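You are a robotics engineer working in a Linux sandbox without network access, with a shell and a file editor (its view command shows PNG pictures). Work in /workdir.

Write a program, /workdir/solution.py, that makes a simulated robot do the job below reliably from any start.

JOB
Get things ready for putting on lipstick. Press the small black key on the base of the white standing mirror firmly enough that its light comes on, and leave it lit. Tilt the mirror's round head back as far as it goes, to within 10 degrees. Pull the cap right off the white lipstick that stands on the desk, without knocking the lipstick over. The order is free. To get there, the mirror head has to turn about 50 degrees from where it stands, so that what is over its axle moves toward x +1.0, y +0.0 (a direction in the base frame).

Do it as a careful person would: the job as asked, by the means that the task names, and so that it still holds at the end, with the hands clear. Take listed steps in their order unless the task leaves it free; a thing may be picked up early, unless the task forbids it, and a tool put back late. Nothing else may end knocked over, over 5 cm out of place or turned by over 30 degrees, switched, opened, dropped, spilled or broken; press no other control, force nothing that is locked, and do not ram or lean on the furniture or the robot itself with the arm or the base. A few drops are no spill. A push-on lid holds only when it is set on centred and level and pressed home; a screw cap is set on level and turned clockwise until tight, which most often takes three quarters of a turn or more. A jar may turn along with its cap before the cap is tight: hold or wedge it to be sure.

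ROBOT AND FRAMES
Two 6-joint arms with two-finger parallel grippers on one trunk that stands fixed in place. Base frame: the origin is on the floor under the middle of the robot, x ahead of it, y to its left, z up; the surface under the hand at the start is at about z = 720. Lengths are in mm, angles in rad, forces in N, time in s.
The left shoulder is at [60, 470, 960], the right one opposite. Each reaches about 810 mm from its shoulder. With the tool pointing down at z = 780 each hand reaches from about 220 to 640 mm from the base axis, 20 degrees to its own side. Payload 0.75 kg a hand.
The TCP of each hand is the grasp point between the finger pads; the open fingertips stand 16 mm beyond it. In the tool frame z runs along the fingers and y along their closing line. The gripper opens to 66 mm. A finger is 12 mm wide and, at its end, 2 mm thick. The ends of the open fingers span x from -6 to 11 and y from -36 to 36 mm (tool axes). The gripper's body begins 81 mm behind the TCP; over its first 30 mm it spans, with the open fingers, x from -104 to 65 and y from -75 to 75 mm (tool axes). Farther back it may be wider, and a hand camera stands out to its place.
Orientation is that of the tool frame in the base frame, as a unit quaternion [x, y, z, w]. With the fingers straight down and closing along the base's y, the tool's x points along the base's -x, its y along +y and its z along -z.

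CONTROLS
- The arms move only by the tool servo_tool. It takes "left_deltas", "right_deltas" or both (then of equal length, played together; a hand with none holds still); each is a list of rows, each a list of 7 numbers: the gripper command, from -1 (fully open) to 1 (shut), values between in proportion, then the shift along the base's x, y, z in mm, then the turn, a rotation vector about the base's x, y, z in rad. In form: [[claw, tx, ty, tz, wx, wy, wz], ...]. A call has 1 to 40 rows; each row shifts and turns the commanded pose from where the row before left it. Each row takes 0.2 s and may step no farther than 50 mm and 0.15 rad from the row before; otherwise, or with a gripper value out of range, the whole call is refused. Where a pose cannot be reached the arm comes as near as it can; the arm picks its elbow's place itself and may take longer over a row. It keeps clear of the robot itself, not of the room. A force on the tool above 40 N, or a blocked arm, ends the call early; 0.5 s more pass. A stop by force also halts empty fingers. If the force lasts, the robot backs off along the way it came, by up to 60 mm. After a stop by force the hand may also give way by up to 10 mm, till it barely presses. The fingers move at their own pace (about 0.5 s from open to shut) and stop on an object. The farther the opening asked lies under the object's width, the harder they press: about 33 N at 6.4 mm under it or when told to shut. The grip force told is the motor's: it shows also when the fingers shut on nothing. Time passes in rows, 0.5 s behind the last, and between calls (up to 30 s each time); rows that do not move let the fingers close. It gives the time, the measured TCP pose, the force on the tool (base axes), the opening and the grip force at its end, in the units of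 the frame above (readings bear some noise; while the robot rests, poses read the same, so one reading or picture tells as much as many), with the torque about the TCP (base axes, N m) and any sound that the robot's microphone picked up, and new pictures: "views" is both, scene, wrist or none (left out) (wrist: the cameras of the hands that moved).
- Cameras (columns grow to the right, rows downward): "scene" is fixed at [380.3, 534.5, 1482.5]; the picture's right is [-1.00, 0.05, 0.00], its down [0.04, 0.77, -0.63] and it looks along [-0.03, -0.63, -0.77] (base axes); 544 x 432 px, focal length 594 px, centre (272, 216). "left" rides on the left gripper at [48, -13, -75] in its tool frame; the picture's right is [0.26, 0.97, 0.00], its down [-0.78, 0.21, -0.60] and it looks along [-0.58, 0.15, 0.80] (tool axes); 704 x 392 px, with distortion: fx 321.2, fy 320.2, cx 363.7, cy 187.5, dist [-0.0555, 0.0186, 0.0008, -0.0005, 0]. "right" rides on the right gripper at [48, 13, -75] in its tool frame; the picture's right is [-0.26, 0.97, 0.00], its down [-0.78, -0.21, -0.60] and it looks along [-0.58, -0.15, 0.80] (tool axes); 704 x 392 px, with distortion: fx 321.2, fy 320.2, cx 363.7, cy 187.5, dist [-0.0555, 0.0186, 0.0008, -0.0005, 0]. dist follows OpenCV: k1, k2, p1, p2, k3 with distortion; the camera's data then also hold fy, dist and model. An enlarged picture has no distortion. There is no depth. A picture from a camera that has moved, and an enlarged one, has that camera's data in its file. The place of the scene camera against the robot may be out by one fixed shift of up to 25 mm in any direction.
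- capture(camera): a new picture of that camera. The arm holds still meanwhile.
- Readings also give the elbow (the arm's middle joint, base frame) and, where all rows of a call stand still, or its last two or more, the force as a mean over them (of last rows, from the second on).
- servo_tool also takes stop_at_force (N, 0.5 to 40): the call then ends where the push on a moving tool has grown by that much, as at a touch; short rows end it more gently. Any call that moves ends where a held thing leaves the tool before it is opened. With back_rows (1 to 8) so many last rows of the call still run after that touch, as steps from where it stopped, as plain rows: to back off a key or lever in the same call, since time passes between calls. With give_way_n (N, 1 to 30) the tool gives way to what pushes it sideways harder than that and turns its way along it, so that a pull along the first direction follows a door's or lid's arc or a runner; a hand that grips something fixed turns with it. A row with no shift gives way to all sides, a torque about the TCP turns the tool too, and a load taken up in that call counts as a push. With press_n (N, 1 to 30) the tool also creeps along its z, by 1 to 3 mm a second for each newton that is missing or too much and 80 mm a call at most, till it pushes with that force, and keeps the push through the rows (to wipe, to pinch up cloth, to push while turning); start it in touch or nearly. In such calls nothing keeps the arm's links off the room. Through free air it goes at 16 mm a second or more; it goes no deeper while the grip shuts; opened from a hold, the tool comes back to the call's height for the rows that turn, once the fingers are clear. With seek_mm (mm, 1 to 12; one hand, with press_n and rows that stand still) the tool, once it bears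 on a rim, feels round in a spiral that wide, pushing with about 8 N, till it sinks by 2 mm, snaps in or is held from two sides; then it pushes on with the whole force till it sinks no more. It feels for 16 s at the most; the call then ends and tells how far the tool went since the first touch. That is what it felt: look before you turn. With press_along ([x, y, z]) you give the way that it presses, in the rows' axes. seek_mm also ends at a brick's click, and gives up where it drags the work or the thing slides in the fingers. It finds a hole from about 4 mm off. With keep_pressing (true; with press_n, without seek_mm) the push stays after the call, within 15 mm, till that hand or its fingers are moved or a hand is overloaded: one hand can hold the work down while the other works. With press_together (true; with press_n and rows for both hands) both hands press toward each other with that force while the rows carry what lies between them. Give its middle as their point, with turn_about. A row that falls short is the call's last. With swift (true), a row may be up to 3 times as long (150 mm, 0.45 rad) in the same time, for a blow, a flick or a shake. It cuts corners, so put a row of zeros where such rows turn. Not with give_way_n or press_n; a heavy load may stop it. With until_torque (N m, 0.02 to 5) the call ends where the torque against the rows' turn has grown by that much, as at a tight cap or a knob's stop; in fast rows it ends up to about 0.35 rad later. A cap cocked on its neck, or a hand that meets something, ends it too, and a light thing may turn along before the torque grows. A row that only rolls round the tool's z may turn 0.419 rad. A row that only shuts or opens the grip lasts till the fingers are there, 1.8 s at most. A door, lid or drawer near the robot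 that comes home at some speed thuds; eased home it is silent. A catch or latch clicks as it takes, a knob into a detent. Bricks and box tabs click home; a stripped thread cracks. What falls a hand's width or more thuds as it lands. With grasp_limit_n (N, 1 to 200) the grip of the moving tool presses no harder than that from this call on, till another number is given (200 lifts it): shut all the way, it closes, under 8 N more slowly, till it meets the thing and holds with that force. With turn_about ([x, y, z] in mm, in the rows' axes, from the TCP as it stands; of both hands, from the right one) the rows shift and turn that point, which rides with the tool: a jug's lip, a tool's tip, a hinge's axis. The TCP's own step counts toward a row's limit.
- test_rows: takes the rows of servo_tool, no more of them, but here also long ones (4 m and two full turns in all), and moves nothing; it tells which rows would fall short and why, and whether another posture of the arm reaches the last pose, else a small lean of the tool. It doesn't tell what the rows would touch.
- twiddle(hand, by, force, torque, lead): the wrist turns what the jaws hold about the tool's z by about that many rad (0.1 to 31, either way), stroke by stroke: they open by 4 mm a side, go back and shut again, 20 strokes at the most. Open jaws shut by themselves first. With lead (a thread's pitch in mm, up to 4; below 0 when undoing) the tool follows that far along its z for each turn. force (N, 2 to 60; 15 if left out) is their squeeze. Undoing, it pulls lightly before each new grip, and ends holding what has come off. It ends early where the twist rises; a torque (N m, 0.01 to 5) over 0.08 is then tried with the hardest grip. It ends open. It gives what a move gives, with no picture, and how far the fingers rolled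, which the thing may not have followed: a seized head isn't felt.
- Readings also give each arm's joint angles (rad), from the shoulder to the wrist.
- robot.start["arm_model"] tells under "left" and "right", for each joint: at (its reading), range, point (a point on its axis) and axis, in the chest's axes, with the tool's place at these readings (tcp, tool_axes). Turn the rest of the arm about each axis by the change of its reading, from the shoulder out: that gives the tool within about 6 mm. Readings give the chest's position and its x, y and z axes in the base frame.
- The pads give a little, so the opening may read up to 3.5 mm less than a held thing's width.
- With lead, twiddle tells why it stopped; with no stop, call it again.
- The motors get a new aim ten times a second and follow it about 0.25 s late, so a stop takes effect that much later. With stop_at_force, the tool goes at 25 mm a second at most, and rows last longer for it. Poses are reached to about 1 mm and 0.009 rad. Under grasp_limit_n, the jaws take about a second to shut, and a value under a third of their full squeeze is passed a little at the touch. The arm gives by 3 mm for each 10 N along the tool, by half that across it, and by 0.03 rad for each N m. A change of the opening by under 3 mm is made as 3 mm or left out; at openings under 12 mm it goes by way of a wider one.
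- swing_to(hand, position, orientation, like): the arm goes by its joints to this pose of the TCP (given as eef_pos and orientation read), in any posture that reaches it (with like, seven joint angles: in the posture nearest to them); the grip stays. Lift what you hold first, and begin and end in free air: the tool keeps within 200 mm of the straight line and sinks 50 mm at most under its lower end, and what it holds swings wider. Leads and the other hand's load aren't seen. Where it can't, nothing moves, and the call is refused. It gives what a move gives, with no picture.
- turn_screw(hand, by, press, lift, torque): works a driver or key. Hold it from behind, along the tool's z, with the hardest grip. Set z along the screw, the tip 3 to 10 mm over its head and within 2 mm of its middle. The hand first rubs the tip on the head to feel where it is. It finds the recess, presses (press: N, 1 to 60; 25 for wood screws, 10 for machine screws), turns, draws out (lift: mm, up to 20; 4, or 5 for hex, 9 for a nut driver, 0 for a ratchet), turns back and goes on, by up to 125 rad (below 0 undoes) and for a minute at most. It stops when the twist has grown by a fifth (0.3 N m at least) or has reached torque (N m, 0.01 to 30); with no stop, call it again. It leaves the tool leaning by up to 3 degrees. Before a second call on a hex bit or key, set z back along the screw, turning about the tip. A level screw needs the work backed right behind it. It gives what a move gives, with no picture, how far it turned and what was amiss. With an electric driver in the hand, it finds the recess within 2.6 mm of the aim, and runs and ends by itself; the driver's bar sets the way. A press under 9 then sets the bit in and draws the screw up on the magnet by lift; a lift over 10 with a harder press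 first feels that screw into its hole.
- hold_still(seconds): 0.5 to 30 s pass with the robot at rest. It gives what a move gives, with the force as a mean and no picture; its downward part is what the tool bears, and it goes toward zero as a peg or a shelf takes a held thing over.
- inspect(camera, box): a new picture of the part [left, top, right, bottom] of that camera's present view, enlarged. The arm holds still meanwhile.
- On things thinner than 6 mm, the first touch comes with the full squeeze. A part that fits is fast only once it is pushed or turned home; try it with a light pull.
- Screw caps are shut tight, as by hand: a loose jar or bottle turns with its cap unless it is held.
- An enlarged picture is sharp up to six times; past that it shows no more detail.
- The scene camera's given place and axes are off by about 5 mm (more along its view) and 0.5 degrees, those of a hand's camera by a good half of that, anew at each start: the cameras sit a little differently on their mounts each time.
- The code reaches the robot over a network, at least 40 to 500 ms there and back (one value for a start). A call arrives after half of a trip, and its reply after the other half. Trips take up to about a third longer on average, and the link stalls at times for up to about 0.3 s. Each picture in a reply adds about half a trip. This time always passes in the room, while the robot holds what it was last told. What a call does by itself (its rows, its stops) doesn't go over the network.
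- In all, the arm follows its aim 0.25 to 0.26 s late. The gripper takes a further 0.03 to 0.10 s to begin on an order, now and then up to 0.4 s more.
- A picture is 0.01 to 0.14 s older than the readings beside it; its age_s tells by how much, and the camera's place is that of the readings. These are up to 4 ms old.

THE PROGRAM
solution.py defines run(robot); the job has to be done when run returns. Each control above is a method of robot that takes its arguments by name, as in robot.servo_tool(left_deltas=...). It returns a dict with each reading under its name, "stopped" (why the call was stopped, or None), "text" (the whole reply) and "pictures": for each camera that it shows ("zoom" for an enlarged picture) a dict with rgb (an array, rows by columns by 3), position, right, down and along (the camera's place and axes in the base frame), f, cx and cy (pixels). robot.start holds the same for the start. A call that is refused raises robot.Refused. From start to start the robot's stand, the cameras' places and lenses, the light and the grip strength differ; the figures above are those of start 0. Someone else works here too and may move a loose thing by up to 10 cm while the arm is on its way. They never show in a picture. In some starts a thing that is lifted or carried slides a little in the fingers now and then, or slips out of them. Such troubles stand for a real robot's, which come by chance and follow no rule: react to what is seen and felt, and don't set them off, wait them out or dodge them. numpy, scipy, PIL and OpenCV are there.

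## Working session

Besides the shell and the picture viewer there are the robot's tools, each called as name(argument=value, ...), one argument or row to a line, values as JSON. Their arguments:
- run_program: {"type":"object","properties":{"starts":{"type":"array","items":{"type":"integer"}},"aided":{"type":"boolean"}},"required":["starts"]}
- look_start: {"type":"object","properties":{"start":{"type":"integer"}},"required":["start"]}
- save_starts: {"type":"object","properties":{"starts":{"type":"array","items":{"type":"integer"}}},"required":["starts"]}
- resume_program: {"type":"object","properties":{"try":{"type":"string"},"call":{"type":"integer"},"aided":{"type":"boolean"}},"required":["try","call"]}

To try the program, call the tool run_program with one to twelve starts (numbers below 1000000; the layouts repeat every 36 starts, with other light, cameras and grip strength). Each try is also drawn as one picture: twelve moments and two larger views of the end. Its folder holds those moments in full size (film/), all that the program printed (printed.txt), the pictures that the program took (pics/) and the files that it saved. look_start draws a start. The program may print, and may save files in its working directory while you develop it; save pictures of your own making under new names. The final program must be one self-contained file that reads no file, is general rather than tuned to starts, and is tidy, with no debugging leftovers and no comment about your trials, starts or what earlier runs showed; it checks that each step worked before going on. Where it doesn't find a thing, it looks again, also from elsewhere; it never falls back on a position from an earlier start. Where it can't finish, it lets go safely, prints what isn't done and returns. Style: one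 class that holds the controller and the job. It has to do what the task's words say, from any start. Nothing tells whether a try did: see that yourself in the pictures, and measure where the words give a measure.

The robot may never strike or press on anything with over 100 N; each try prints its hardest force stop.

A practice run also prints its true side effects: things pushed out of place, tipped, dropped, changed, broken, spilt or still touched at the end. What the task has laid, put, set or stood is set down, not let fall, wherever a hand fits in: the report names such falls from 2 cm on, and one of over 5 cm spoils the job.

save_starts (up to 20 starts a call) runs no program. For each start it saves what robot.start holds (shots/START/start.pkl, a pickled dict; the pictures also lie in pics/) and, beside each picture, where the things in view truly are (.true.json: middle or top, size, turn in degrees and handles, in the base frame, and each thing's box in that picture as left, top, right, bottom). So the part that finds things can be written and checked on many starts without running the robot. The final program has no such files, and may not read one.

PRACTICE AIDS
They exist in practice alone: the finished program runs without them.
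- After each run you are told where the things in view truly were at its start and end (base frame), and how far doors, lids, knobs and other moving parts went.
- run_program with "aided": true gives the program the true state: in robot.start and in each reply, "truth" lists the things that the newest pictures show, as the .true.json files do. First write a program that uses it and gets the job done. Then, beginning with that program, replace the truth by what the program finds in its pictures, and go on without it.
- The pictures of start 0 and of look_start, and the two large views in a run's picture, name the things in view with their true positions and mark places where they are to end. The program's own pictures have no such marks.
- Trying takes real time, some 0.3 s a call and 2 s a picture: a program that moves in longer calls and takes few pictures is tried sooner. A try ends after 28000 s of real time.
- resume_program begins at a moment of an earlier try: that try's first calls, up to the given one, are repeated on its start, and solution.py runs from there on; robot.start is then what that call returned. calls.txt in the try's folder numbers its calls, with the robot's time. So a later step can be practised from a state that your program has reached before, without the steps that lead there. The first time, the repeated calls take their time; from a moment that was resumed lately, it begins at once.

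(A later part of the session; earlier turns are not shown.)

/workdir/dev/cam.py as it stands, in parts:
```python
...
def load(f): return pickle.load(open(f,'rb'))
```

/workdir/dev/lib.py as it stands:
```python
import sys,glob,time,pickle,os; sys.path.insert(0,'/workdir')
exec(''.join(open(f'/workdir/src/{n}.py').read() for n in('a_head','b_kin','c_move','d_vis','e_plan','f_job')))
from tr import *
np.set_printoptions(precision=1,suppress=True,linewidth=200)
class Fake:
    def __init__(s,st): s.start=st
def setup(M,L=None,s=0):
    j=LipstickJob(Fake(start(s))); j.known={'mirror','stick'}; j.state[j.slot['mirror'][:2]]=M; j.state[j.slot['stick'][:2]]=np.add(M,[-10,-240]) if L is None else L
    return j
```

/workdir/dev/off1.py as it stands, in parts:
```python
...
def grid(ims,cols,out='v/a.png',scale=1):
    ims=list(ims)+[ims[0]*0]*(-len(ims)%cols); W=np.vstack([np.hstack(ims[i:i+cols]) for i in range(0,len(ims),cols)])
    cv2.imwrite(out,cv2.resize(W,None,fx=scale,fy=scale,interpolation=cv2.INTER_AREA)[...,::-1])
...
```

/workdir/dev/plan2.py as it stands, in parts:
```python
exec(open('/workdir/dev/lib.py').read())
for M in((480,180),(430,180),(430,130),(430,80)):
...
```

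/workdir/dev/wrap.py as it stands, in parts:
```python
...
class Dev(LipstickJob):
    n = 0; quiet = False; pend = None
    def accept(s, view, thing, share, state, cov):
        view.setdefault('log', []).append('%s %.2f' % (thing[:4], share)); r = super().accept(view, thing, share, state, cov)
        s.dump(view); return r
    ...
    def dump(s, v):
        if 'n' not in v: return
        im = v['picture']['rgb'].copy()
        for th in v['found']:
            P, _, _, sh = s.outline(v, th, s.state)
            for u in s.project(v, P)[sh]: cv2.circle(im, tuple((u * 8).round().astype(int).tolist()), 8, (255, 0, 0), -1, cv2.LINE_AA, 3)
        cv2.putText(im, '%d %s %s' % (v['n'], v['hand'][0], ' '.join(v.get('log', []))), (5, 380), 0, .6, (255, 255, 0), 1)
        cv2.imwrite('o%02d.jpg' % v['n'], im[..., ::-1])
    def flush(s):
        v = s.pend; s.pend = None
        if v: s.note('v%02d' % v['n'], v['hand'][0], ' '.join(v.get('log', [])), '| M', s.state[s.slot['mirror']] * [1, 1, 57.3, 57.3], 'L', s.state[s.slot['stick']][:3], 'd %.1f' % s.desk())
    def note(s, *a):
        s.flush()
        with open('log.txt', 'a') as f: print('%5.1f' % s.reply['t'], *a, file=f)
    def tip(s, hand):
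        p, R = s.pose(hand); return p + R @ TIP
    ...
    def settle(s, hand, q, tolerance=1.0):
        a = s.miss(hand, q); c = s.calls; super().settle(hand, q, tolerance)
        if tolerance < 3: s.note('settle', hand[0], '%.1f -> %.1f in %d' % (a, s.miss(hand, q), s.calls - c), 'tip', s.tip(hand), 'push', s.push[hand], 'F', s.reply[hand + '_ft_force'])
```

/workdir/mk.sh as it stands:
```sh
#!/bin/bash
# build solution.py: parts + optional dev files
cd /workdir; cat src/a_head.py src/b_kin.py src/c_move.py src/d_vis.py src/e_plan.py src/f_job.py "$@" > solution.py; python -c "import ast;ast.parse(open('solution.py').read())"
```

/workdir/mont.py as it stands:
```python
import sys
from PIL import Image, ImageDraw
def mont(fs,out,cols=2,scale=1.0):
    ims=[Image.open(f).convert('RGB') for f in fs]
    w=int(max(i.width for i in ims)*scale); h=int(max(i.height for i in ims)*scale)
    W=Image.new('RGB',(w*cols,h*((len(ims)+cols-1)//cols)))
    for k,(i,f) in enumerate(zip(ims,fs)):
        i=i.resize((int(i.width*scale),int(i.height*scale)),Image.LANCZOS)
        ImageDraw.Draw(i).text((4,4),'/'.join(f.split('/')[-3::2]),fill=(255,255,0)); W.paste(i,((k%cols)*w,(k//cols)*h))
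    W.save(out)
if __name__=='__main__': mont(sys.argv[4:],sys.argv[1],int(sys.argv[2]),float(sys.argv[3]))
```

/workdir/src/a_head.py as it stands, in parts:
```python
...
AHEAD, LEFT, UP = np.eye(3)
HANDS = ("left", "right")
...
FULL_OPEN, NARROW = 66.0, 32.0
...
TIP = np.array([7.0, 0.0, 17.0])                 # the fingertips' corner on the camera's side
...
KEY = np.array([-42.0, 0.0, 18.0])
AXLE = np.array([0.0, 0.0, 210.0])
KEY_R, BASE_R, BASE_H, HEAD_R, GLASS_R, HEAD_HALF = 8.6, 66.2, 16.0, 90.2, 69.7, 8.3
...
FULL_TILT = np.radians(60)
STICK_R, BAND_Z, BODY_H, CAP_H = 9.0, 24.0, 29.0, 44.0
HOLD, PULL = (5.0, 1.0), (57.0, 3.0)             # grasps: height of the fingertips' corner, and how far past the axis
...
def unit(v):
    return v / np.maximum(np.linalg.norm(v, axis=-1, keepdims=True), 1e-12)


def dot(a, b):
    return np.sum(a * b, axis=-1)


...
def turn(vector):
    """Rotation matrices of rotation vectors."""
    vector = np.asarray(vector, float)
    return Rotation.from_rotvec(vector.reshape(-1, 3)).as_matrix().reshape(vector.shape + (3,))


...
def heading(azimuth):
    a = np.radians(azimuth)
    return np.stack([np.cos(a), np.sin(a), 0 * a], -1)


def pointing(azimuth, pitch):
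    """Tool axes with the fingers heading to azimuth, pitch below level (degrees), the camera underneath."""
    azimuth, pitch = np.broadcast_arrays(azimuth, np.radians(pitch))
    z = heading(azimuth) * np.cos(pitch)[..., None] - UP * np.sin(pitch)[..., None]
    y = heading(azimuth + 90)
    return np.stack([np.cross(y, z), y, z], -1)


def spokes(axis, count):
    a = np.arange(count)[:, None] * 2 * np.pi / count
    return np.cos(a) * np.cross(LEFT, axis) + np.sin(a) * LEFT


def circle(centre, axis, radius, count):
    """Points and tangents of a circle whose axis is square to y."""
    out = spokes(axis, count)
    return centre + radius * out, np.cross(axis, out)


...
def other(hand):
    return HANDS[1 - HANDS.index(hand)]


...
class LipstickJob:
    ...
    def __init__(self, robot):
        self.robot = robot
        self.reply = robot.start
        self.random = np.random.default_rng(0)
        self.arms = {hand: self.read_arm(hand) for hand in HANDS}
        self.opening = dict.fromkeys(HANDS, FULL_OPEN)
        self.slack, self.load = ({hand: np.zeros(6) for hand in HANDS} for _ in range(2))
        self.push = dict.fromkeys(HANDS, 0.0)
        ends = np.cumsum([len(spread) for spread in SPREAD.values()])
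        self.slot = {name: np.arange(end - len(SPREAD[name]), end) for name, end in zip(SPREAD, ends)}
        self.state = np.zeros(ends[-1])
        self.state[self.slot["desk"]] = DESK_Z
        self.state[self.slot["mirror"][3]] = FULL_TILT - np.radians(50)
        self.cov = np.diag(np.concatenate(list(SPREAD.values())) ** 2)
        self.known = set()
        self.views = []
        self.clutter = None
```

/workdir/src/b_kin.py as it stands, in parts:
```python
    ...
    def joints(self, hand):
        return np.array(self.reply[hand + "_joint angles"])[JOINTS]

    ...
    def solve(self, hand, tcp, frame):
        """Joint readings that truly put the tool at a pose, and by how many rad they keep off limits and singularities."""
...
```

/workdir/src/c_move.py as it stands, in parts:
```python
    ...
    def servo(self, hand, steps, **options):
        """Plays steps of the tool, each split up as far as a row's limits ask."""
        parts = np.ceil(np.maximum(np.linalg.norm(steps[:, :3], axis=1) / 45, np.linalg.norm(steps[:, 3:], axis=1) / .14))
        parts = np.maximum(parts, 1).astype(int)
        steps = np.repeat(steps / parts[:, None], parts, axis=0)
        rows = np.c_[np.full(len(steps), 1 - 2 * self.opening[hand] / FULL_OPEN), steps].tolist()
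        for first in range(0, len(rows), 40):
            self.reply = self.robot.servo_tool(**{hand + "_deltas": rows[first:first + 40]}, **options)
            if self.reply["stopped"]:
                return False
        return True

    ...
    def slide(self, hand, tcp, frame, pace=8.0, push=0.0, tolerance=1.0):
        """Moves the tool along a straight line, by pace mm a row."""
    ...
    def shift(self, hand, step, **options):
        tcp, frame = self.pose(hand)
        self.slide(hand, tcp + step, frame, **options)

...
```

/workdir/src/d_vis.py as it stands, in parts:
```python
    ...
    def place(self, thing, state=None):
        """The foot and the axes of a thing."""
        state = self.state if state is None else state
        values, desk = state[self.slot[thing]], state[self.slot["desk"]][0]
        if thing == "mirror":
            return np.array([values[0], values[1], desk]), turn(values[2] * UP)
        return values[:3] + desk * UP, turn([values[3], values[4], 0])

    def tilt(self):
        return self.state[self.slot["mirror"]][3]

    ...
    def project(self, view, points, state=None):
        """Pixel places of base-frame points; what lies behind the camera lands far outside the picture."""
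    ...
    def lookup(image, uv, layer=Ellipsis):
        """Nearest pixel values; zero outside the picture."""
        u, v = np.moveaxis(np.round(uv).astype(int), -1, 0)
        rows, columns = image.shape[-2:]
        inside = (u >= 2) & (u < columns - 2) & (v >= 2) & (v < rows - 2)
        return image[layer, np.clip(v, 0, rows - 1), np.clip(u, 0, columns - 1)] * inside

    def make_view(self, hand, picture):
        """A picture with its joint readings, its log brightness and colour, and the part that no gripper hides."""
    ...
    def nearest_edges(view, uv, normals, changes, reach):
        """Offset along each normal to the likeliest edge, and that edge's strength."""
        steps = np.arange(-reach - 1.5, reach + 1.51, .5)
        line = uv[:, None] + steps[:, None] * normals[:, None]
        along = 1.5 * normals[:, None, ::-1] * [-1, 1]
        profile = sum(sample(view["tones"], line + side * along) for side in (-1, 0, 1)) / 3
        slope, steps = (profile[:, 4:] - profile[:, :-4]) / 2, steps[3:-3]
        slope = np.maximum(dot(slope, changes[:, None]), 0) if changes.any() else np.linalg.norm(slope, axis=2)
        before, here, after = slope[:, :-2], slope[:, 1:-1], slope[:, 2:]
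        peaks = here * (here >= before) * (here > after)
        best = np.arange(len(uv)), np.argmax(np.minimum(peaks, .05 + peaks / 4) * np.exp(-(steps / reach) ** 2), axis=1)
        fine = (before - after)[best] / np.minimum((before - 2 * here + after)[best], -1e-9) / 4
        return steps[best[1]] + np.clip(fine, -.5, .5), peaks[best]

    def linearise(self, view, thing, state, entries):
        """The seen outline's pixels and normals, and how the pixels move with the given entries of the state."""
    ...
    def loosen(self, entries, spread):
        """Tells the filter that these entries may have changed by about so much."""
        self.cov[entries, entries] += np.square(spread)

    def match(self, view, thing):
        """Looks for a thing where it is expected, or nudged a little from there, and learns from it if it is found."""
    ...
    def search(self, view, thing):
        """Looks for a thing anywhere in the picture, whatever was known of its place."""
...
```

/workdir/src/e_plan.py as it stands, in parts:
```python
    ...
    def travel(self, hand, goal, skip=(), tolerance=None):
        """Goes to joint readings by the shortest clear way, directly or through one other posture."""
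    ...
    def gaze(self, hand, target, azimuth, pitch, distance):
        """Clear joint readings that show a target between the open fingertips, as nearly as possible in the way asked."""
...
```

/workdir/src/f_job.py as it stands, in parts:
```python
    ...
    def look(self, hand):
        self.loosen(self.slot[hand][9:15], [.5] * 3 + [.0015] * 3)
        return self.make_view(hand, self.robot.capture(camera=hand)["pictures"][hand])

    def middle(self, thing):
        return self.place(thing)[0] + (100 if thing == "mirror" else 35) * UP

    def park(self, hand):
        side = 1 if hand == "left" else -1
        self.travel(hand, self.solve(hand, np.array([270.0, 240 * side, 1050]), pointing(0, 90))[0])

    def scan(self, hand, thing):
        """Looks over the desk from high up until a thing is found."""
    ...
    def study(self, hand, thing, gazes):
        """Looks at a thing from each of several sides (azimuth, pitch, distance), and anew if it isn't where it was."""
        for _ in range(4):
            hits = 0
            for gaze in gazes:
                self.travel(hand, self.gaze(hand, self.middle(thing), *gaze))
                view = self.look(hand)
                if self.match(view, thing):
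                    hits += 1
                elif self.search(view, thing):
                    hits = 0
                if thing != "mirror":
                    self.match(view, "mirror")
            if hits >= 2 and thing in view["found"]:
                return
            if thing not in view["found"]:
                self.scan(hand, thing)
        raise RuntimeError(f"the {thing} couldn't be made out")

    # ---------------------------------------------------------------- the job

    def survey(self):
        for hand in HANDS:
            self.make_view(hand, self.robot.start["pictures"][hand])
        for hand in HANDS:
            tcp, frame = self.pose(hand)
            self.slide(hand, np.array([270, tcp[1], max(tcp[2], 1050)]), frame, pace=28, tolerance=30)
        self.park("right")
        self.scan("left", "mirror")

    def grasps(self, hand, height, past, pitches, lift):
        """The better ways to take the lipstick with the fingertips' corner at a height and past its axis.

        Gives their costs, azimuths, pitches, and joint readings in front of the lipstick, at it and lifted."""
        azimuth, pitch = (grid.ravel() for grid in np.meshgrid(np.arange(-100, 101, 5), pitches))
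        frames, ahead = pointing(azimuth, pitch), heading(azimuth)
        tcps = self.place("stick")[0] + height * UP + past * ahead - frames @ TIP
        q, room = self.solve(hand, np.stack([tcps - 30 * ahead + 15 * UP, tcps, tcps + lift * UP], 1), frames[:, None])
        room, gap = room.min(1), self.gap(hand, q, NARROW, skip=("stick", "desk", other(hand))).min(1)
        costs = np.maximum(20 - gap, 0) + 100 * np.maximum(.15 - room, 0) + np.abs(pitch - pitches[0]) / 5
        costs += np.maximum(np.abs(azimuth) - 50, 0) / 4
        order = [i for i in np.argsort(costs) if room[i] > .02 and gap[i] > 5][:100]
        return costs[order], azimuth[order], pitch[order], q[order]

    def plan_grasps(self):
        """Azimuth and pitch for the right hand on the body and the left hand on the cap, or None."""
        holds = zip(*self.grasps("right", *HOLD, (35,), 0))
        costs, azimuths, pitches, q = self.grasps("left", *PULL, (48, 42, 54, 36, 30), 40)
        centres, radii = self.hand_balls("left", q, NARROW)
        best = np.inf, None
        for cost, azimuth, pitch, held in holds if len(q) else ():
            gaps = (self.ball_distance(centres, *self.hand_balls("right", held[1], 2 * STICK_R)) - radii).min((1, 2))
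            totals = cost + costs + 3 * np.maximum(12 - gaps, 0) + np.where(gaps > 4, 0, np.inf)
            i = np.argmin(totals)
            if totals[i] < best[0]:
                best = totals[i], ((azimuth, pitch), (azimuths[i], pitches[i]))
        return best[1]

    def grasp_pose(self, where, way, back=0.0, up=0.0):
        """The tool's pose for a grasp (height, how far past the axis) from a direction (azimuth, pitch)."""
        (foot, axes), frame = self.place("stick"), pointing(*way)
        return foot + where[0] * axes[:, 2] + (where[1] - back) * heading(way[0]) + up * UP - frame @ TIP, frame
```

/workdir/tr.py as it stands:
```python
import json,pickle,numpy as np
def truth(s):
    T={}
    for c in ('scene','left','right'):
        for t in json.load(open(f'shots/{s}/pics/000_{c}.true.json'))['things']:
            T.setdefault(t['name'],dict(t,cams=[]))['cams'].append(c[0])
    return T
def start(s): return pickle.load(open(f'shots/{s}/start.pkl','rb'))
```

```bash
cd /workdir; R=runs/010_start1; tail -n +13 $R/log.txt | sed 's/| M.*L/L/'; python mont.py v/a.png 3 0.66 $(ls $R/o*.jpg | tail -n +13)
```

```text
 49.7 plan (np.int64(75), np.int64(35)) (np.int64(-35), np.int64(42))
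 59.7 v13 r stic 0.73 L [434.3 -47.9   0.1] d 718.2
 62.6 v14 r stic 0.70 L [434.3 -47.9   0.1] d 718.2
 69.7 settle r 3.5 -> 0.8 in 4 tip [435.2 -47.1 723.8] push 0.0 F [7.3, 7.2, -11.9]
 69.7 v15 r stic 0.56 L [434.3 -47.9   0.1] d 718.2
 73.8 grip 26.1 17.2 23.9 [434.7 -47.8 723.3]
 73.8 v16 r  L [434.3 -47.9   0.1] d 718.2
 75.8 settle r 1.7 -> 1.7 in 0 tip [435.4 -47.6 723.8] push -8 F [-3.5, -0.5, 9.8]
 79.6 v17 l stic 0.82 L [434.1 -48.    0.4] d 718.0
 83.5 v18 l stic 0.62 L [434.3 -48.1   0.5] d 718.0
 90.1 settle l 4.7 -> 1.0 in 4 tip [436.1 -49.8 774.7] push 0.0 F [-1.1, 1.5, -8.0]
 90.1 v19 l stic 0.66 L [434.6 -48.1   0.4] d 718.0
 92.6 grip 17.5 24.5 [434.7 -51.1 775.9]
 92.6 v20 l  L [434.6 -48.1   0.4] d 718.0
 94.1 REPLY None ['heard: pop']
 94.1 pull 2 [ 1.5 -0.3  2.1] [ 0.4 -0.5 -0.5] [1.1, -1.9, -8.2] 17.5 | R [ 0.1 -0.1 -0.2] [-2.4, -1.3, 10.1] 17.2
 95.3 pull 4 [ 1.  -1.2  4.7] [ 0.2 -0.6 -0.5] [9.4, -15.7, -14.2] 17.5 | R [ 0.2 -0.5 -0.2] [-5.1, -3.4, 11.7] 17.2
 95.3 v21 r  L [434.6 -48.1   0.4] d 718.0
 98.2 pull 6 [ 1.3 -1.3 11.4] [ 0.2 -0.7 -0.5] [4.7, -8.3, -10.3] 17.5 | R [ 0.1 -2.  -1.3] [6.8, 4.8, 12.8] 17.2
 98.2 v22 r  L [434.6 -48.1   0.4] d 718.0
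 99.6 pull 8 [ 1.5 -2.4 18.9] [ 0.  -0.9 -0.7] [6.0, -14.0, -11.8] 17.5 | R [ 0.4 -2.1 -1.4] [7.7, 3.9, 12.5] 17.2
 99.6 v23 r  L [434.6 -48.1   0.4] d 718.0
101.0 pull 10 [ 1.8 -2.5 27.6] [ 0.1 -1.  -0.8] [3.5, -7.7, -11.4] 17.5 | R [ 1.2 -2.8 -1.4] [6.7, 3.9, 14.8] 17.2
101.0 v24 r  L [434.6 -48.1   0.4] d 718.0
103.6 pull 12 [ 3.8 -4.7 44.4] [-0.8 -1.7 -1.1] [6.1, -12.7, -9.0] 17.5 | R [ 0.7 -3.8 -1.4] [8.8, 10.7, 17.7] 17.2
103.6 v25 r  L [434.6 -48.1   0.4] d 718.0
107.3 v26 l  L [434.6 -48.1   0.4] d 718.0
107.3 v27 r  L [434.6 -48.1   0.4] d 718.0
116.6 v28 l  L [434.6 -48.1   0.4] d 718.0
118.7 v29 r  L [434.6 -48.1   0.4] d 718.0
122.0 v30 r  L [434.6 -48.1   0.4] d 718.0
125.9 v31 r  L [434.6 -48.1   0.4] d 718.0
```

View /workdir/v/a.png

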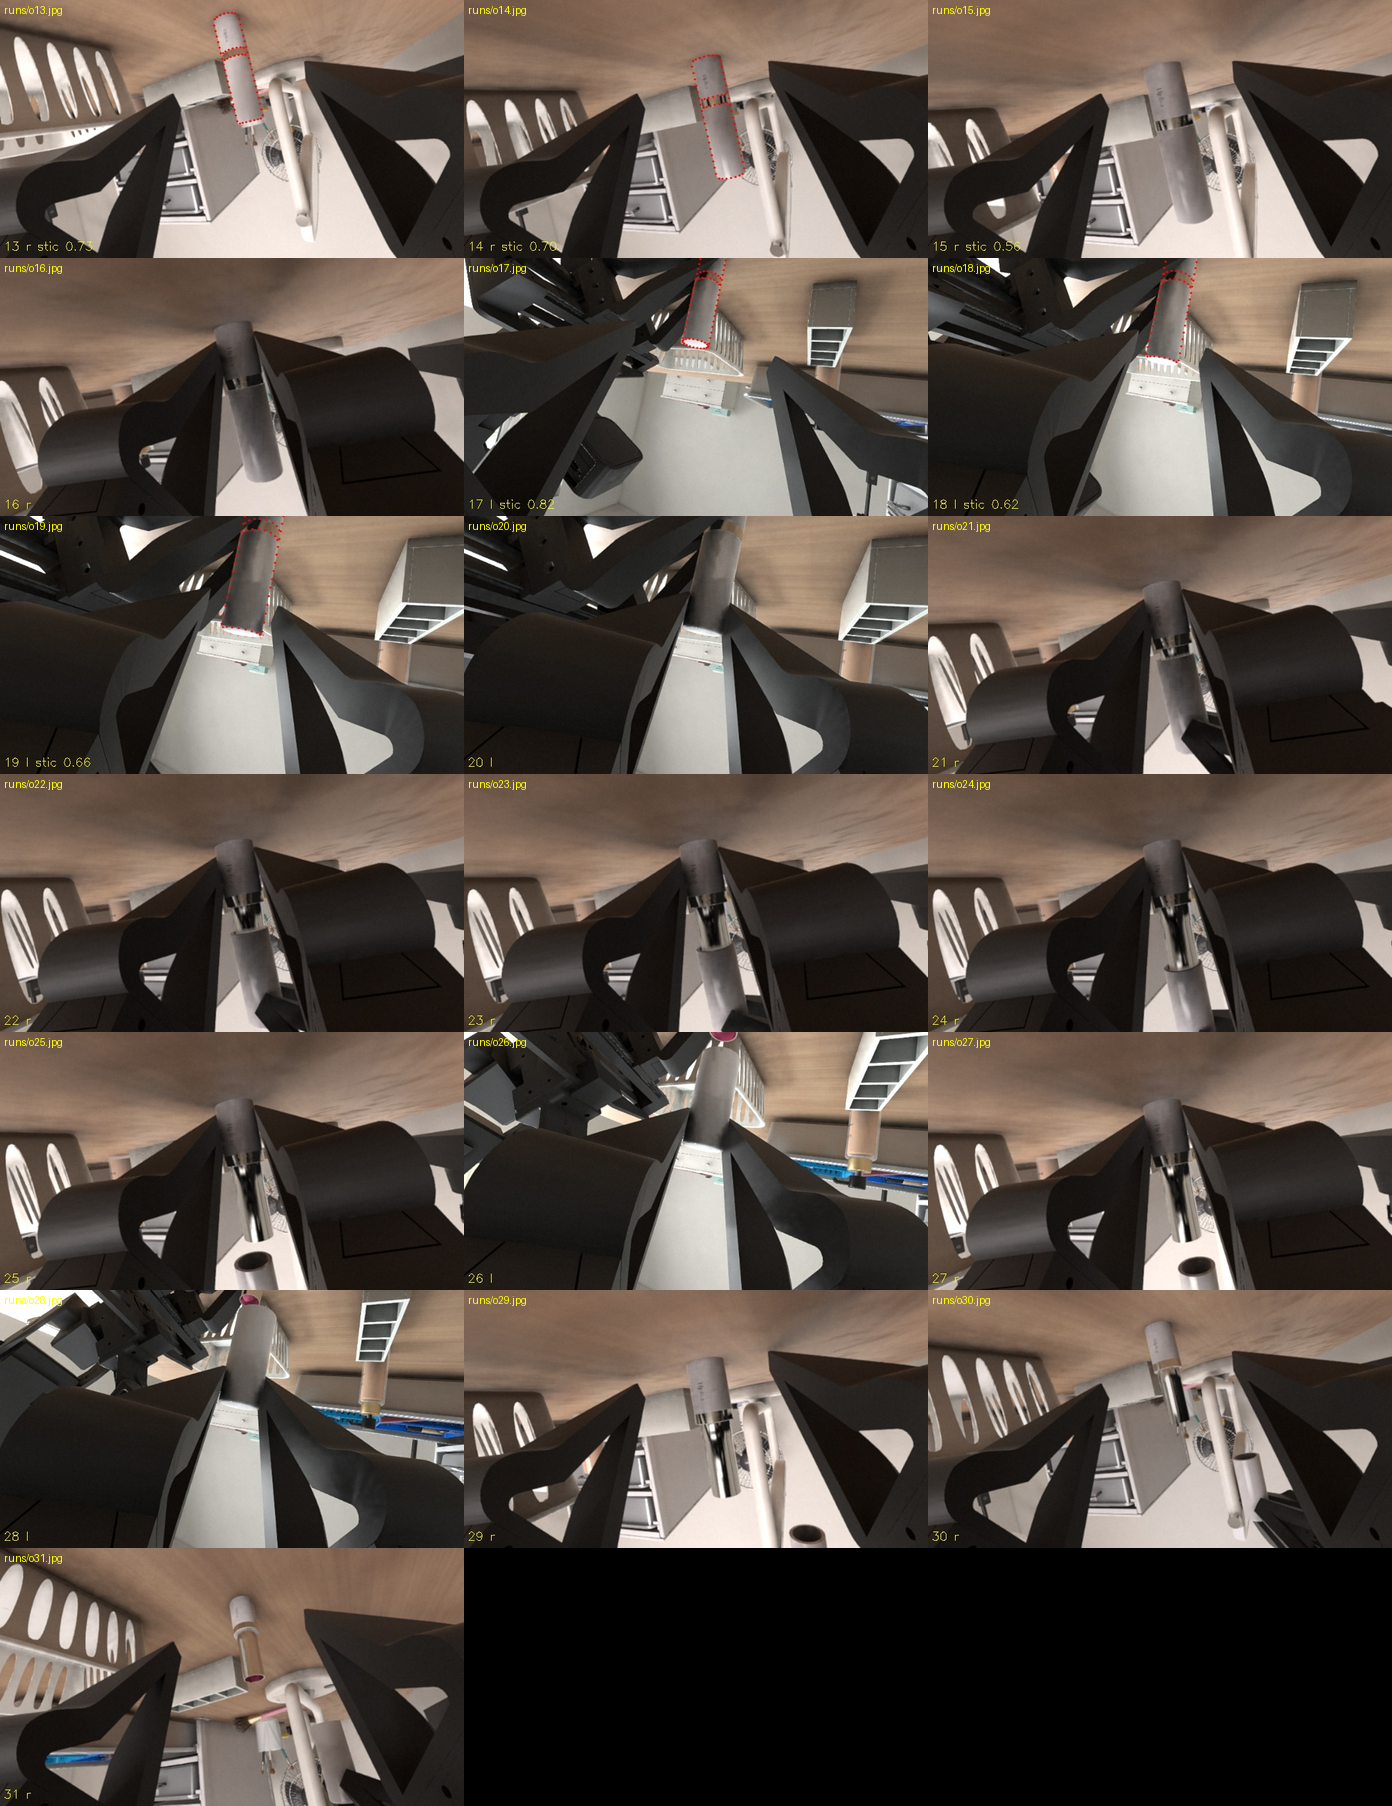

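```bash
cd /workdir; python - <<'E'
import pickle
h,b=pickle.load(open('runs/010_start1/v21.pkl','rb')); print([k for k in b['reply'] if not k.startswith(('left','right'))]); print(b['picture'].keys())
s=open('src/f_job.py').read()
a=s.index("    # ---------------------------------------------------------------- the job")
head=s[:a]
head=head.replace('''            if hits >= 2 and thing in view["found"]:
                return
''','''            if hits >= min(2, len(gazes)) and thing in view["found"]:
                return view
''')
plan=s[s.index("    def grasps("):]
job='''    def survey(self):
        """Draws both hands back above the desk and learns where the mirror and the hands truly are."""
        for hand in HANDS:
            self.make_view(hand, self.robot.start["pictures"][hand])
        for hand in HANDS:
            tcp, frame = self.pose(hand)
            self.slide(hand, np.array([270, tcp[1], max(tcp[2], 1050)]), frame, pace=28, tolerance=30)
        self.park("right")
        self.scan("left", "mirror")
        self.study("left", "mirror", [(-40, 80, 330), (30, 75, 300), (-25, 55, 190)])

    def confirm(self, hand, thing):
        if not self.match(self.look(hand), thing):
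            raise RuntimeError(f"the {thing} wasn't where it had been")

    # ---------------------------------------------------------------- the light

    def glow(self):
        """The brightness of the mirror's ring, from 0 to 255, and that of its base."""
        view = self.study("left", "mirror", [(0, 65, 250)])
        (foot, axes), back = self.place("mirror"), turn(self.tilt() * LEFT) @ AHEAD
        levels = []
        for points in (AXLE - HEAD_HALF * back + 78 * spokes(back, 36), BASE_H * UP + 56 * spokes(UP, 36)):
            uv = self.project(view, foot + points @ axes.T)
            values = self.lookup(view["picture"]["rgb"].mean(2), uv)[self.lookup(view["free"], uv)]
            levels.append(np.median(values) if len(values) else np.nan)
        return levels

    def press_key(self, most):
        """Presses the key with the shut fingertips, harder and harder till it clicks or the force is reached."""
        def pose(frame, back, up):
            foot, axes = self.place("mirror")
            return foot + axes @ KEY - frame @ TIP - back * unit(frame[..., 2] * [1, 1, 0]) + up * UP, frame

        azimuth, pitch = (grid.ravel() for grid in np.mgrid[-60:61:10, 38:60:4])
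        frames = pointing(azimuth, pitch)
        q, room = self.solve("left", *pose(frames, 0, np.array([0, 12])[:, None, None]))
        room, gap = room.min(0), self.gap("left", q, 0, skip=("base", "desk")).min(0)
        best = np.argmax(np.minimum(gap, 22) + 80 * np.minimum(room, .2) + pitch / 10 - np.abs(azimuth) / 30)
        if room[best] < 0 or gap[best] < 4:
            raise RuntimeError("the key is out of reach")
        frame = frames[best]
        self.travel("left", self.solve("left", *pose(frame, 30, 25))[0])
        self.confirm("left", "mirror")
        self.grip("left", 0)
        self.slide("left", *pose(frame, 0, 9), tolerance=1.5)
        self.confirm("left", "mirror")
        self.sounds = ""
        self.slide("left", *pose(frame, 0, 2), pace=3, tolerance=1.5)
        for force in range(2, most + 1, 3):
            if "click" not in self.sounds:
                self.slide("left", *pose(frame, 0, -1), pace=3, push=-force, tolerance=2.5)
        self.shift("left", 4 * UP, pace=2, tolerance=9)
        self.slide("left", *pose(frame, 0, 14), pace=4, tolerance=4)
        self.slide("left", *pose(frame, 30, 25), tolerance=9)
        self.grip("left", FULL_OPEN)
        self.loosen(self.slot["mirror"], [3, 3, .02, 0])

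    def light(self):
        for most in (20, 26, 29, None):
            ring, base = self.glow()
            if ring > 235 and ring > base - 5:
                return
            if most:
                self.press_key(most)
        raise RuntimeError("the light didn't come on")

    # ---------------------------------------------------------------- the lipstick

'''+plan+'''    def take(self, hand, where, way, opening):
        """Goes to a grasp on the lipstick, looking again at each stop, and shuts the fingers on it."""
        self.travel(hand, self.solve(hand, *self.grasp_pose(where, way, 40, 45))[0])
        self.confirm(hand, "stick")
        self.grip(hand, opening)
        self.slide(hand, *self.grasp_pose(where, way, 25, 12), tolerance=3)
        self.confirm(hand, "stick")
        self.slide(hand, *self.grasp_pose(where, way), pace=5)
        self.confirm(hand, "stick")
        self.settle(hand, self.solve(hand, *self.grasp_pose(where, way))[0], 1.5)
        self.grip(hand, 26)
        self.grip(hand, 0)
        if not self.holds(hand):
            raise RuntimeError(f"the {hand} hand missed the lipstick")

    def holds(self, hand):
        return self.opening[hand] == 0 and 12 < self.reply[hand + "_opening"] < 22

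    def withdraw(self, hand, opening=44):
        """Lets go and backs the fingers away."""
        if self.push[hand]:
            self.shift(hand, 0 * UP, pace=3, tolerance=9)
        self.grip(hand, opening)
        back = -unit(self.pose(hand)[1][:, 2] * [1, 1, 0])
        self.shift(hand, 22 * back + 14 * UP, pace=5, tolerance=9)
        self.shift(hand, 18 * back + 36 * UP, pace=12, tolerance=9)
        self.grip(hand, FULL_OPEN)

    def pull_cap(self):
        """With both hands on the lipstick, pulls harder and harder till the cap gives, then lifts it off its sleeve."""
        tcp, frame = self.pose("left")
        seated, force, rise = self.joints("left"), 0, 0
        self.sounds = ""
        while "pop" not in self.sounds and rise < 6:
            force += 2
            if force > 32 or not all(map(self.holds, HANDS)):
                raise RuntimeError("the cap didn't come loose")
            if force > -self.push["right"]:
                self.follow("right", [self.joints("right")] * 2, -force - 4)
            self.follow("left", [self.solve("left", tcp + (rise + 1) * UP, frame)[0]], force)
            rise = (self.pose("left")[0] - tcp)[2]
        while rise < SLEEVE_H + 8 and self.holds("left"):
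            self.slide("left", tcp + min(rise + 14, SLEEVE_H + 14) * UP, frame, pace=5, tolerance=3)
            last, rise = rise, (self.pose("left")[0] - tcp)[2]
            if rise < last + 1:
                raise RuntimeError("the cap stuck on its sleeve")
        if not all(map(self.holds, HANDS)):
            raise RuntimeError("a grip slipped while the cap was pulled")
        return tcp, frame

    def uncap(self):
        self.park("left")
        if "stick" not in self.known:
            self.scan("right", "stick")
        self.study("right", "stick", [(20, 75, 300), (70, 70, 230), (40, 60, 170)])
        self.park("right")
        self.study("left", "stick", [(-30, 65, 260), (-50, 55, 180)])
        ways = self.plan_grasps()
        if not ways:
            raise RuntimeError("both hands can't get at the lipstick")
        self.park("left")
        self.take("right", HOLD, ways[0], FULL_OPEN)
        self.shift("right", -UP, pace=3, push=-6, tolerance=2.5)
        self.loosen(self.slot["stick"], [1.5, 1.5, .5, .03, .03])
        self.take("left", PULL, ways[1], NARROW)
        tcp, frame = self.pull_cap()
        aside = -65 * heading(ways[1][0])
        self.shift("left", aside * .6, tolerance=5)
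        self.slide("left", tcp + aside - (BODY_H - 8) * UP, frame, pace=10, tolerance=2)
        self.slide("left", tcp + aside - (BODY_H + 1.5) * UP, frame, pace=3, tolerance=2)
        self.state[self.slot["cap"][:2]] = (self.place("stick")[0] + aside)[:2]
        self.cov[self.slot["cap"], self.slot["cap"]] = np.square([4, 4, .2, .004, .004])
        self.known.add("cap")
        self.withdraw("left", NARROW)
        self.withdraw("right")
        self.park("left")
        self.loosen(self.slot["stick"], [3, 3, .5, .01, .01])
        self.travel("right", self.gaze("right", self.middle("stick") + aside / 2, 50, 60, 200))
        view = self.look("right")
        self.match(view, "stick"), self.match(view, "cap")
        self.park("right")

    # ---------------------------------------------------------------- the mirror's head

    def rim_pose(self, way, tilt, back=0.0):
        """The tool's pose on the head's rim. The way is the side, and the degrees from the top and of the tool's pitch."""
        (side, angle, pitch), (foot, axes) = way, self.place("mirror")
        head, frame = axes @ turn(np.multiply.outer(tilt, LEFT)), pointing(-90 * side, pitch)
        point = (HEAD_R - 1) * np.array([0, side * np.sin(np.radians(angle)), np.cos(np.radians(angle))])
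        return foot + axes @ AXLE + head @ (point - back * frame[:, 2]), head @ frame

    def plan_tilt(self):
        """The hand and the way onto the rim that leave most room over the whole turn."""
        tilts, plans = np.linspace(self.tilt(), FULL_TILT, 5), []
        for hand, side in zip(HANDS, (1, -1)):
            for way in ((side, angle, pitch) for angle in (40, 48, 56) for pitch in (15, 25, 35, 45)):
                q, room = self.solve(hand, *map(np.concatenate, zip(self.rim_pose(way, tilts), self.rim_pose(way, tilts, 45))))
                gap = self.gap(hand, q, 40, skip=("head", other(hand))).min()
                if room.min() > .02 and gap > 5:
                    slant = abs(90 - way[1] - way[2])
                    plans.append((min(gap, 20) + 60 * min(room.min(), .25) - slant / 5 + 2 * side, hand, way))
        if not plans:
            raise RuntimeError("the mirror's head is out of reach")
        return max(plans)[1:]

    def turn_head(self):
        hand, way = self.plan_tilt()
        self.park(other(hand))
        self.travel(hand, self.solve(hand, *self.rim_pose(way, self.tilt(), 70))[0])
        self.confirm(hand, "mirror")
        self.slide(hand, *self.rim_pose(way, self.tilt(), 25), tolerance=3)
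        self.confirm(hand, "mirror")
        self.slide(hand, *self.rim_pose(way, self.tilt()), pace=5)
        self.grip(hand, 26)
        self.grip(hand, 0)
        if not self.holds(hand):
            raise RuntimeError("the fingers missed the mirror's rim")
        for tilts in np.array_split(np.linspace(self.tilt(), FULL_TILT, 25)[1:], 6):
            path = self.solve(hand, *self.rim_pose(way, tilts))[0]
            self.follow(hand, path)
            self.settle(hand, path[-1], 2.5)
        self.state[self.slot["mirror"][3]] = FULL_TILT
        self.loosen(self.slot["mirror"], [3, 3, .02, .08])
        self.grip(hand, 44)
        self.slide(hand, *self.rim_pose(way, FULL_TILT, 55), tolerance=9)
        self.grip(hand, FULL_OPEN)

    def tilt_back(self):
        for _ in range(3):
            self.study("left", "mirror", [(-40, 70, 300), (-10, 65, 260)])
            if self.tilt() > FULL_TILT - np.radians(5):
                return
            self.turn_head()
        raise RuntimeError("the mirror's head didn't stay back")

'''
open('src/f_job.py','w').write(head+job)
s=open('src/a_head.py').read()
s=s.replace("STICK_R, BAND_Z, BODY_H, CAP_H = 9.0, 24.0, 29.0, 44.0","STICK_R, BAND_Z, BODY_H, CAP_H, SLEEVE_R, SLEEVE_H = 9.0, 24.0, 29.0, 44.0, 7.0, 36.0")
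s=s.replace("        self.views = []\n        self.clutter = None\n",'        self.sounds = ""\n')
open('src/a_head.py','w').write(s)
s=open('src/c_move.py').read()
s=s.replace('''            if self.reply["stopped"]:''','''            self.sounds += "".join(line for line in self.reply["text"].splitlines() if line.startswith("heard"))
            if self.reply["stopped"]:''')
open('src/c_move.py','w').write(s)
s=open('src/d_vis.py').read()
s=s.replace('''        slope = np.maximum(dot(slope, changes[:, None]), 0) if changes.any() else np.linalg.norm(slope, axis=2)
''','''        slope = np.maximum(dot(slope, changes[:, None]), 0) + np.linalg.norm(slope, axis=2) * (.35 if changes.any() else 1)
''')
open('src/d_vis.py','w').write(s)
s=open('dev/wrap.py').read()
s+='''    def glow(s):
        r = super().glow(); s.note('glow', np.array(r)); return r
    def follow(s, hand, path, push=0.0):
        r = super().follow(hand, path, push)
        if push > 0 or push < 0 and s.opening['right'] > 0: s.note('push', hand[0], push, s.tip(hand), s.reply[hand + '_ft_force'])
        return r
    def plan_tilt(s):
        r = super().plan_tilt(); s.note('plan_tilt', r); return r
    def plan_grasps(s):
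        r = super().plan_grasps(); s.note('plan_grasps', r and np.array(r).ravel()); return r
    def grip(s, hand, opening, **o):
        r = super().grip(hand, opening, **o)
        if opening == 0: s.note('grip', hand[0], r, s.reply[hand + '_gripper_force'], s.tip(hand))
        return r
'''
s=s.replace("""'F', s.reply[hand + '_ft_force'])
""","""'F', s.reply[hand + '_ft_force'], s.reply[hand + '_wrist_torque'])
""",1)
open('dev/wrap.py','w').write(s)
E
cat > dev/x3.py <<'E'
def run(robot):
    j = Dev(robot)
    try:
        j.survey(); j.light(); j.uncap(); j.tilt_back(); j.park('left'); j.park('right')
    finally:
        j.flush()
E
./mk.sh dev/wrap.py dev/x3.py
```

```text
['stopped', 'text', 't', 'chest position', 'chest axes', 'truth']
dict_keys(['position', 'right', 'down', 'along', 'f', 'cx', 'cy', 'fy', 'dist', 'model', 'age_s', 'rgb'])
```

run_program(
  starts=[2],
  aided=true,
)

```text
start 2: the program crashed; ended at 27 s after 20 calls; force stops 0; side effects: none; picture: runs/011_start2/film.png
truly, at the start (base frame, mm): mirror light key middle [388.0, 80.0, 738.0], slid to -0.0 (shut 0.0, open 2.0); mirror head middle [431.0, 80.0, 930.0], turned to 10.0 degrees (shut -10.0, open 60.0); white-cased pink lipstick middle [420.0, -160.0, 735.0], turned 0.0 degrees; white-cased pink lipstick cap middle [420.0, -160.0, 771.0], turned 0.0 degrees; lighted mirror middle [430.0, 80.0, 831.0], turned -90.0 degrees; lid middle [500.0, 330.0, 847.0], turned 80.0 degrees; lipstick stand middle [525.0, -80.0, 739.0], turned 0.0 degrees; foundation pump middle [625.0, -72.0, 826.0], slid to -0.0 (shut 0.0, open 5.0); micellar water bottle middle [500.0, 330.0, 786.0], turned 80.0 degrees
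truly, at the end (base frame, mm): mirror light key middle [388.0, 80.0, 738.0], slid to -0.0 (shut 0.0, open 2.0); mirror head middle [431.0, 80.0, 930.0], turned to 10.0 degrees (shut -10.0, open 60.0); white-cased pink lipstick middle [420.0, -160.0, 735.0], turned 0.0 degrees; lighted mirror middle [430.0, 80.0, 831.0], turned -90.0 degrees; lipstick stand middle [525.0, -80.0, 739.0], turned 0.0 degrees; white-cased pink lipstick cap middle [420.0, -160.0, 771.0], turned 0.0 degrees; powder brush middle [560.0, 220.0, 736.0], turned 4.0 degrees; micellar water bottle middle [500.0, 330.0, 786.0], turned 80.0 degrees; foundation bottle middle [625.0, -70.0, 767.0], turned 0.0 degrees; lid middle [500.0, 330.0, 847.0], turned 80.0 degrees; foundation pump middle [625.0, -72.0, 826.0], slid to -0.0 (shut 0.0, open 5.0); tumbler middle [605.0, 340.0, 766.0], turned 0.0 degrees; white basket middle [550.0, -260.0, 748.0], turned 3.0 degrees; dip dish middle [510.0, 440.0, 735.0], turned 0.0 degrees; orange liquid lipstick middle [776.0, -79.0, 761.0], turned 163.0 degrees; orange liquid lipstick cap middle [770.0, -101.0, 762.0], turned 163.0 degrees
truly, parts that move: mirror light key slides from 0 (shut) to 2 (open) mm: -0 at the start, -0 to -0 on the way, -0 at the end; mirror head turns from -10 (shut) to 60 (open) degrees: 10 at the start, 10 to 10 on the way, 10 at the end; foundation pump slides from 0 (shut) to 5 (open) mm: -0 at the start, -0 to -0 on the way, -0 at the end
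Traceback (most recent call last):
  File "solution.py", line 1010, in run
    j.survey(); j.light(); j.uncap(); j.tilt_back(); j.park('left'); j.park('right')
                ~~~~~~~^^
  File "solution.py", line 783, in light
    self.press_key(most)
    ~~~~~~~~~~~~~~^^^^^^
  File "solution.py", line 765, in press_key
    self.confirm("left", "mirror")
    ~~~~~~~~~~~~^^^^^^^^^^^^^^^^^^
  File "solution.py", line 732, in confirm
    raise RuntimeError(f"the {thing} wasn't where it had been")
RuntimeError: the mirror wasn't where it had been
```

```bash
cd /workdir; R=runs/011_start2; cat $R/log.txt; python mont.py v/a.png 2 1 $(ls $R/o*.jpg | tail -n 2)
```

```text
  6.0 v01 l mirr 0.93 | M [429.1  72.7  -3.3   9.7] L [0. 0. 0.] d 720.1
  8.7 v02 l mirr 0.91 | M [432.7  77.9  -1.9   9.9] L [0. 0. 0.] d 720.5
 12.2 v03 l mirr 0.91 | M [436.7  79.   -0.3   9.9] L [0. 0. 0.] d 718.5
 16.1 v04 l mirr 0.95 | M [435.7  79.4  -0.3   9.9] L [0. 0. 0.] d 718.7
 18.3 v05 l mirr 0.96 | M [435.7  79.3  -0.3   9.9] L [0. 0. 0.] d 718.8
 18.3 glow [156.8 226.7]
 20.7 v06 l mirr 0.77 | M [435.6  79.4  -0.2   9.9] L [0. 0. 0.] d 718.9
 23.5 grip l 0.0 24.8 [360.1  85.  757.6]
 26.9 settle l 6.8 -> 1.3 in 2 tip [392.5  79.4 745.3] push 0.0 F [4.5, -9.0, -3.3] [0.19, -0.15, 0.27]
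 26.9 v07 l mirr 0.00 | M [435.6  79.4  -0.2   9.9] L [0. 0. 0.] d 718.9
```

View /workdir/v/a.png

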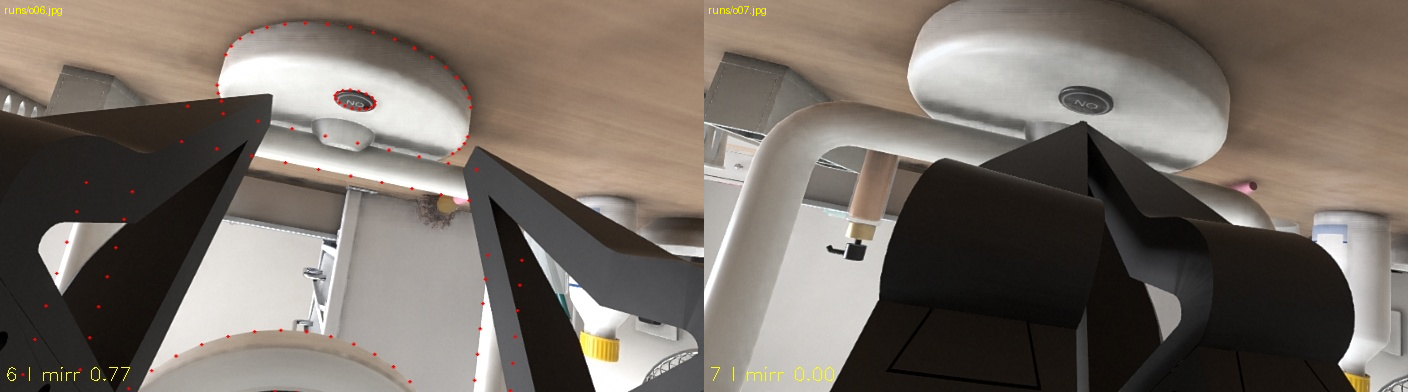

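```bash
cd /workdir; cat >> dev/lib.py <<'E'
class T(LipstickJob):
    def accept(s,view,thing,share,state,cov):
        view.setdefault('log',[]).append('%s %.2f'%(thing[:4],share)); return super().accept(view,thing,share,state,cov)
def replay(path):
    "job and view as they were when this picture was taken"
    hand,b=pickle.load(open(path,'rb')); d=os.path.dirname(path); s=int(d.split('start')[-1])
    st=pickle.load(open(d+'/start.pkl','rb')) if os.path.exists(d+'/start.pkl') else start(s)
    j=T(Fake(st)); j.state,j.cov,j.known,j.reply=b['state'],b['cov'],b['known'],b['reply']
    j.loosen(j.slot[hand][9:15],[.5]*3+[.0015]*3)
    return j,j.make_view(hand,b['picture'])
def draw(j,v,things,zoom=None):
    im=v['picture']['rgb'].copy(); im[~v['free'],2]=120
    for th in things:
        uv,n,ch,_=j.linearise(v,th,j.state,[0]); 
        if not len(uv): continue
        off,st=j.nearest_edges(v,uv,n,ch,3)
        for u,o,t in zip(uv,off,st): cv2.circle(im,tuple((u*8).round().astype(int).tolist()),10,(0,255,0) if abs(o)<1.2 and t>.012 else (255,0,0),-1,cv2.LINE_AA,3)
    cv2.putText(im,' '.join(v.get('log',[])),(5,380),0,.6,(255,255,0),1); return im
def grid(ims,cols,out='/workdir/v/a.png',scale=1):
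    ims=list(ims)+[ims[0]*0]*(-len(ims)%cols); W=np.vstack([np.hstack(ims[i:i+cols]) for i in range(0,len(ims),cols)])
    cv2.imwrite(out,cv2.resize(W,None,fx=scale,fy=scale,interpolation=cv2.INTER_AREA)[...,::-1])
E
cat > dev/rp.py <<'E'
exec(open('/workdir/dev/lib.py').read())
ims=[]
for a in sys.argv[1:]:
    run,n,th=a.split(':'); j,v=replay(glob.glob(f'/workdir/runs/{run}*/v{int(n):02d}.pkl')[0])
    for t in th.split(','):
        (j.search(v,t[1:]) if t[0]=='?' else j.match(v,t))
    th=[t.strip('?') for t in th.split(',')]
    print(a,v['log'],[len(j.linearise(v,t,j.state,[0])[0]) for t in th],[j.state[j.slot[t]] for t in th]); ims.append(draw(j,v,th))
grid(ims,2)
E
python - <<'E'
s=open('/workdir/dev/wrap.py').read()
s=s.replace("    def accept(s,","    def __init__(s, robot):\n        super().__init__(robot); pickle.dump(dict(robot.start), open('start.pkl', 'wb'))\n    def accept(s,",1)
open('/workdir/dev/wrap.py','w').write(s)
E
python dev/rp.py 011:7:mirror 011:6:mirror 010:15:stick 010:14:stick 010:18:stick 010:19:stick
```

```text
011:7:mirror ['mirr 0.00'] [55] [array([435.6,  79.4,  -0. ,   0.2])]
011:6:mirror ['mirr 0.77'] [70] [array([435.6,  79.4,  -0. ,   0.2])]
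010:15:stick ['stic 0.86'] [64] [array([434.3, -47.9,   0.1,  -0. ,  -0. ])]
010:14:stick ['stic 0.86'] [64] [array([434.3, -47.8,   0.1,  -0. ,  -0. ])]
010:18:stick ['stic 0.87'] [30] [array([433.9, -47.9,   0.5,  -0. ,  -0. ])]
010:19:stick ['stic 0.91'] [32] [array([434.5, -48.1,   0.4,  -0. ,  -0. ])]
```

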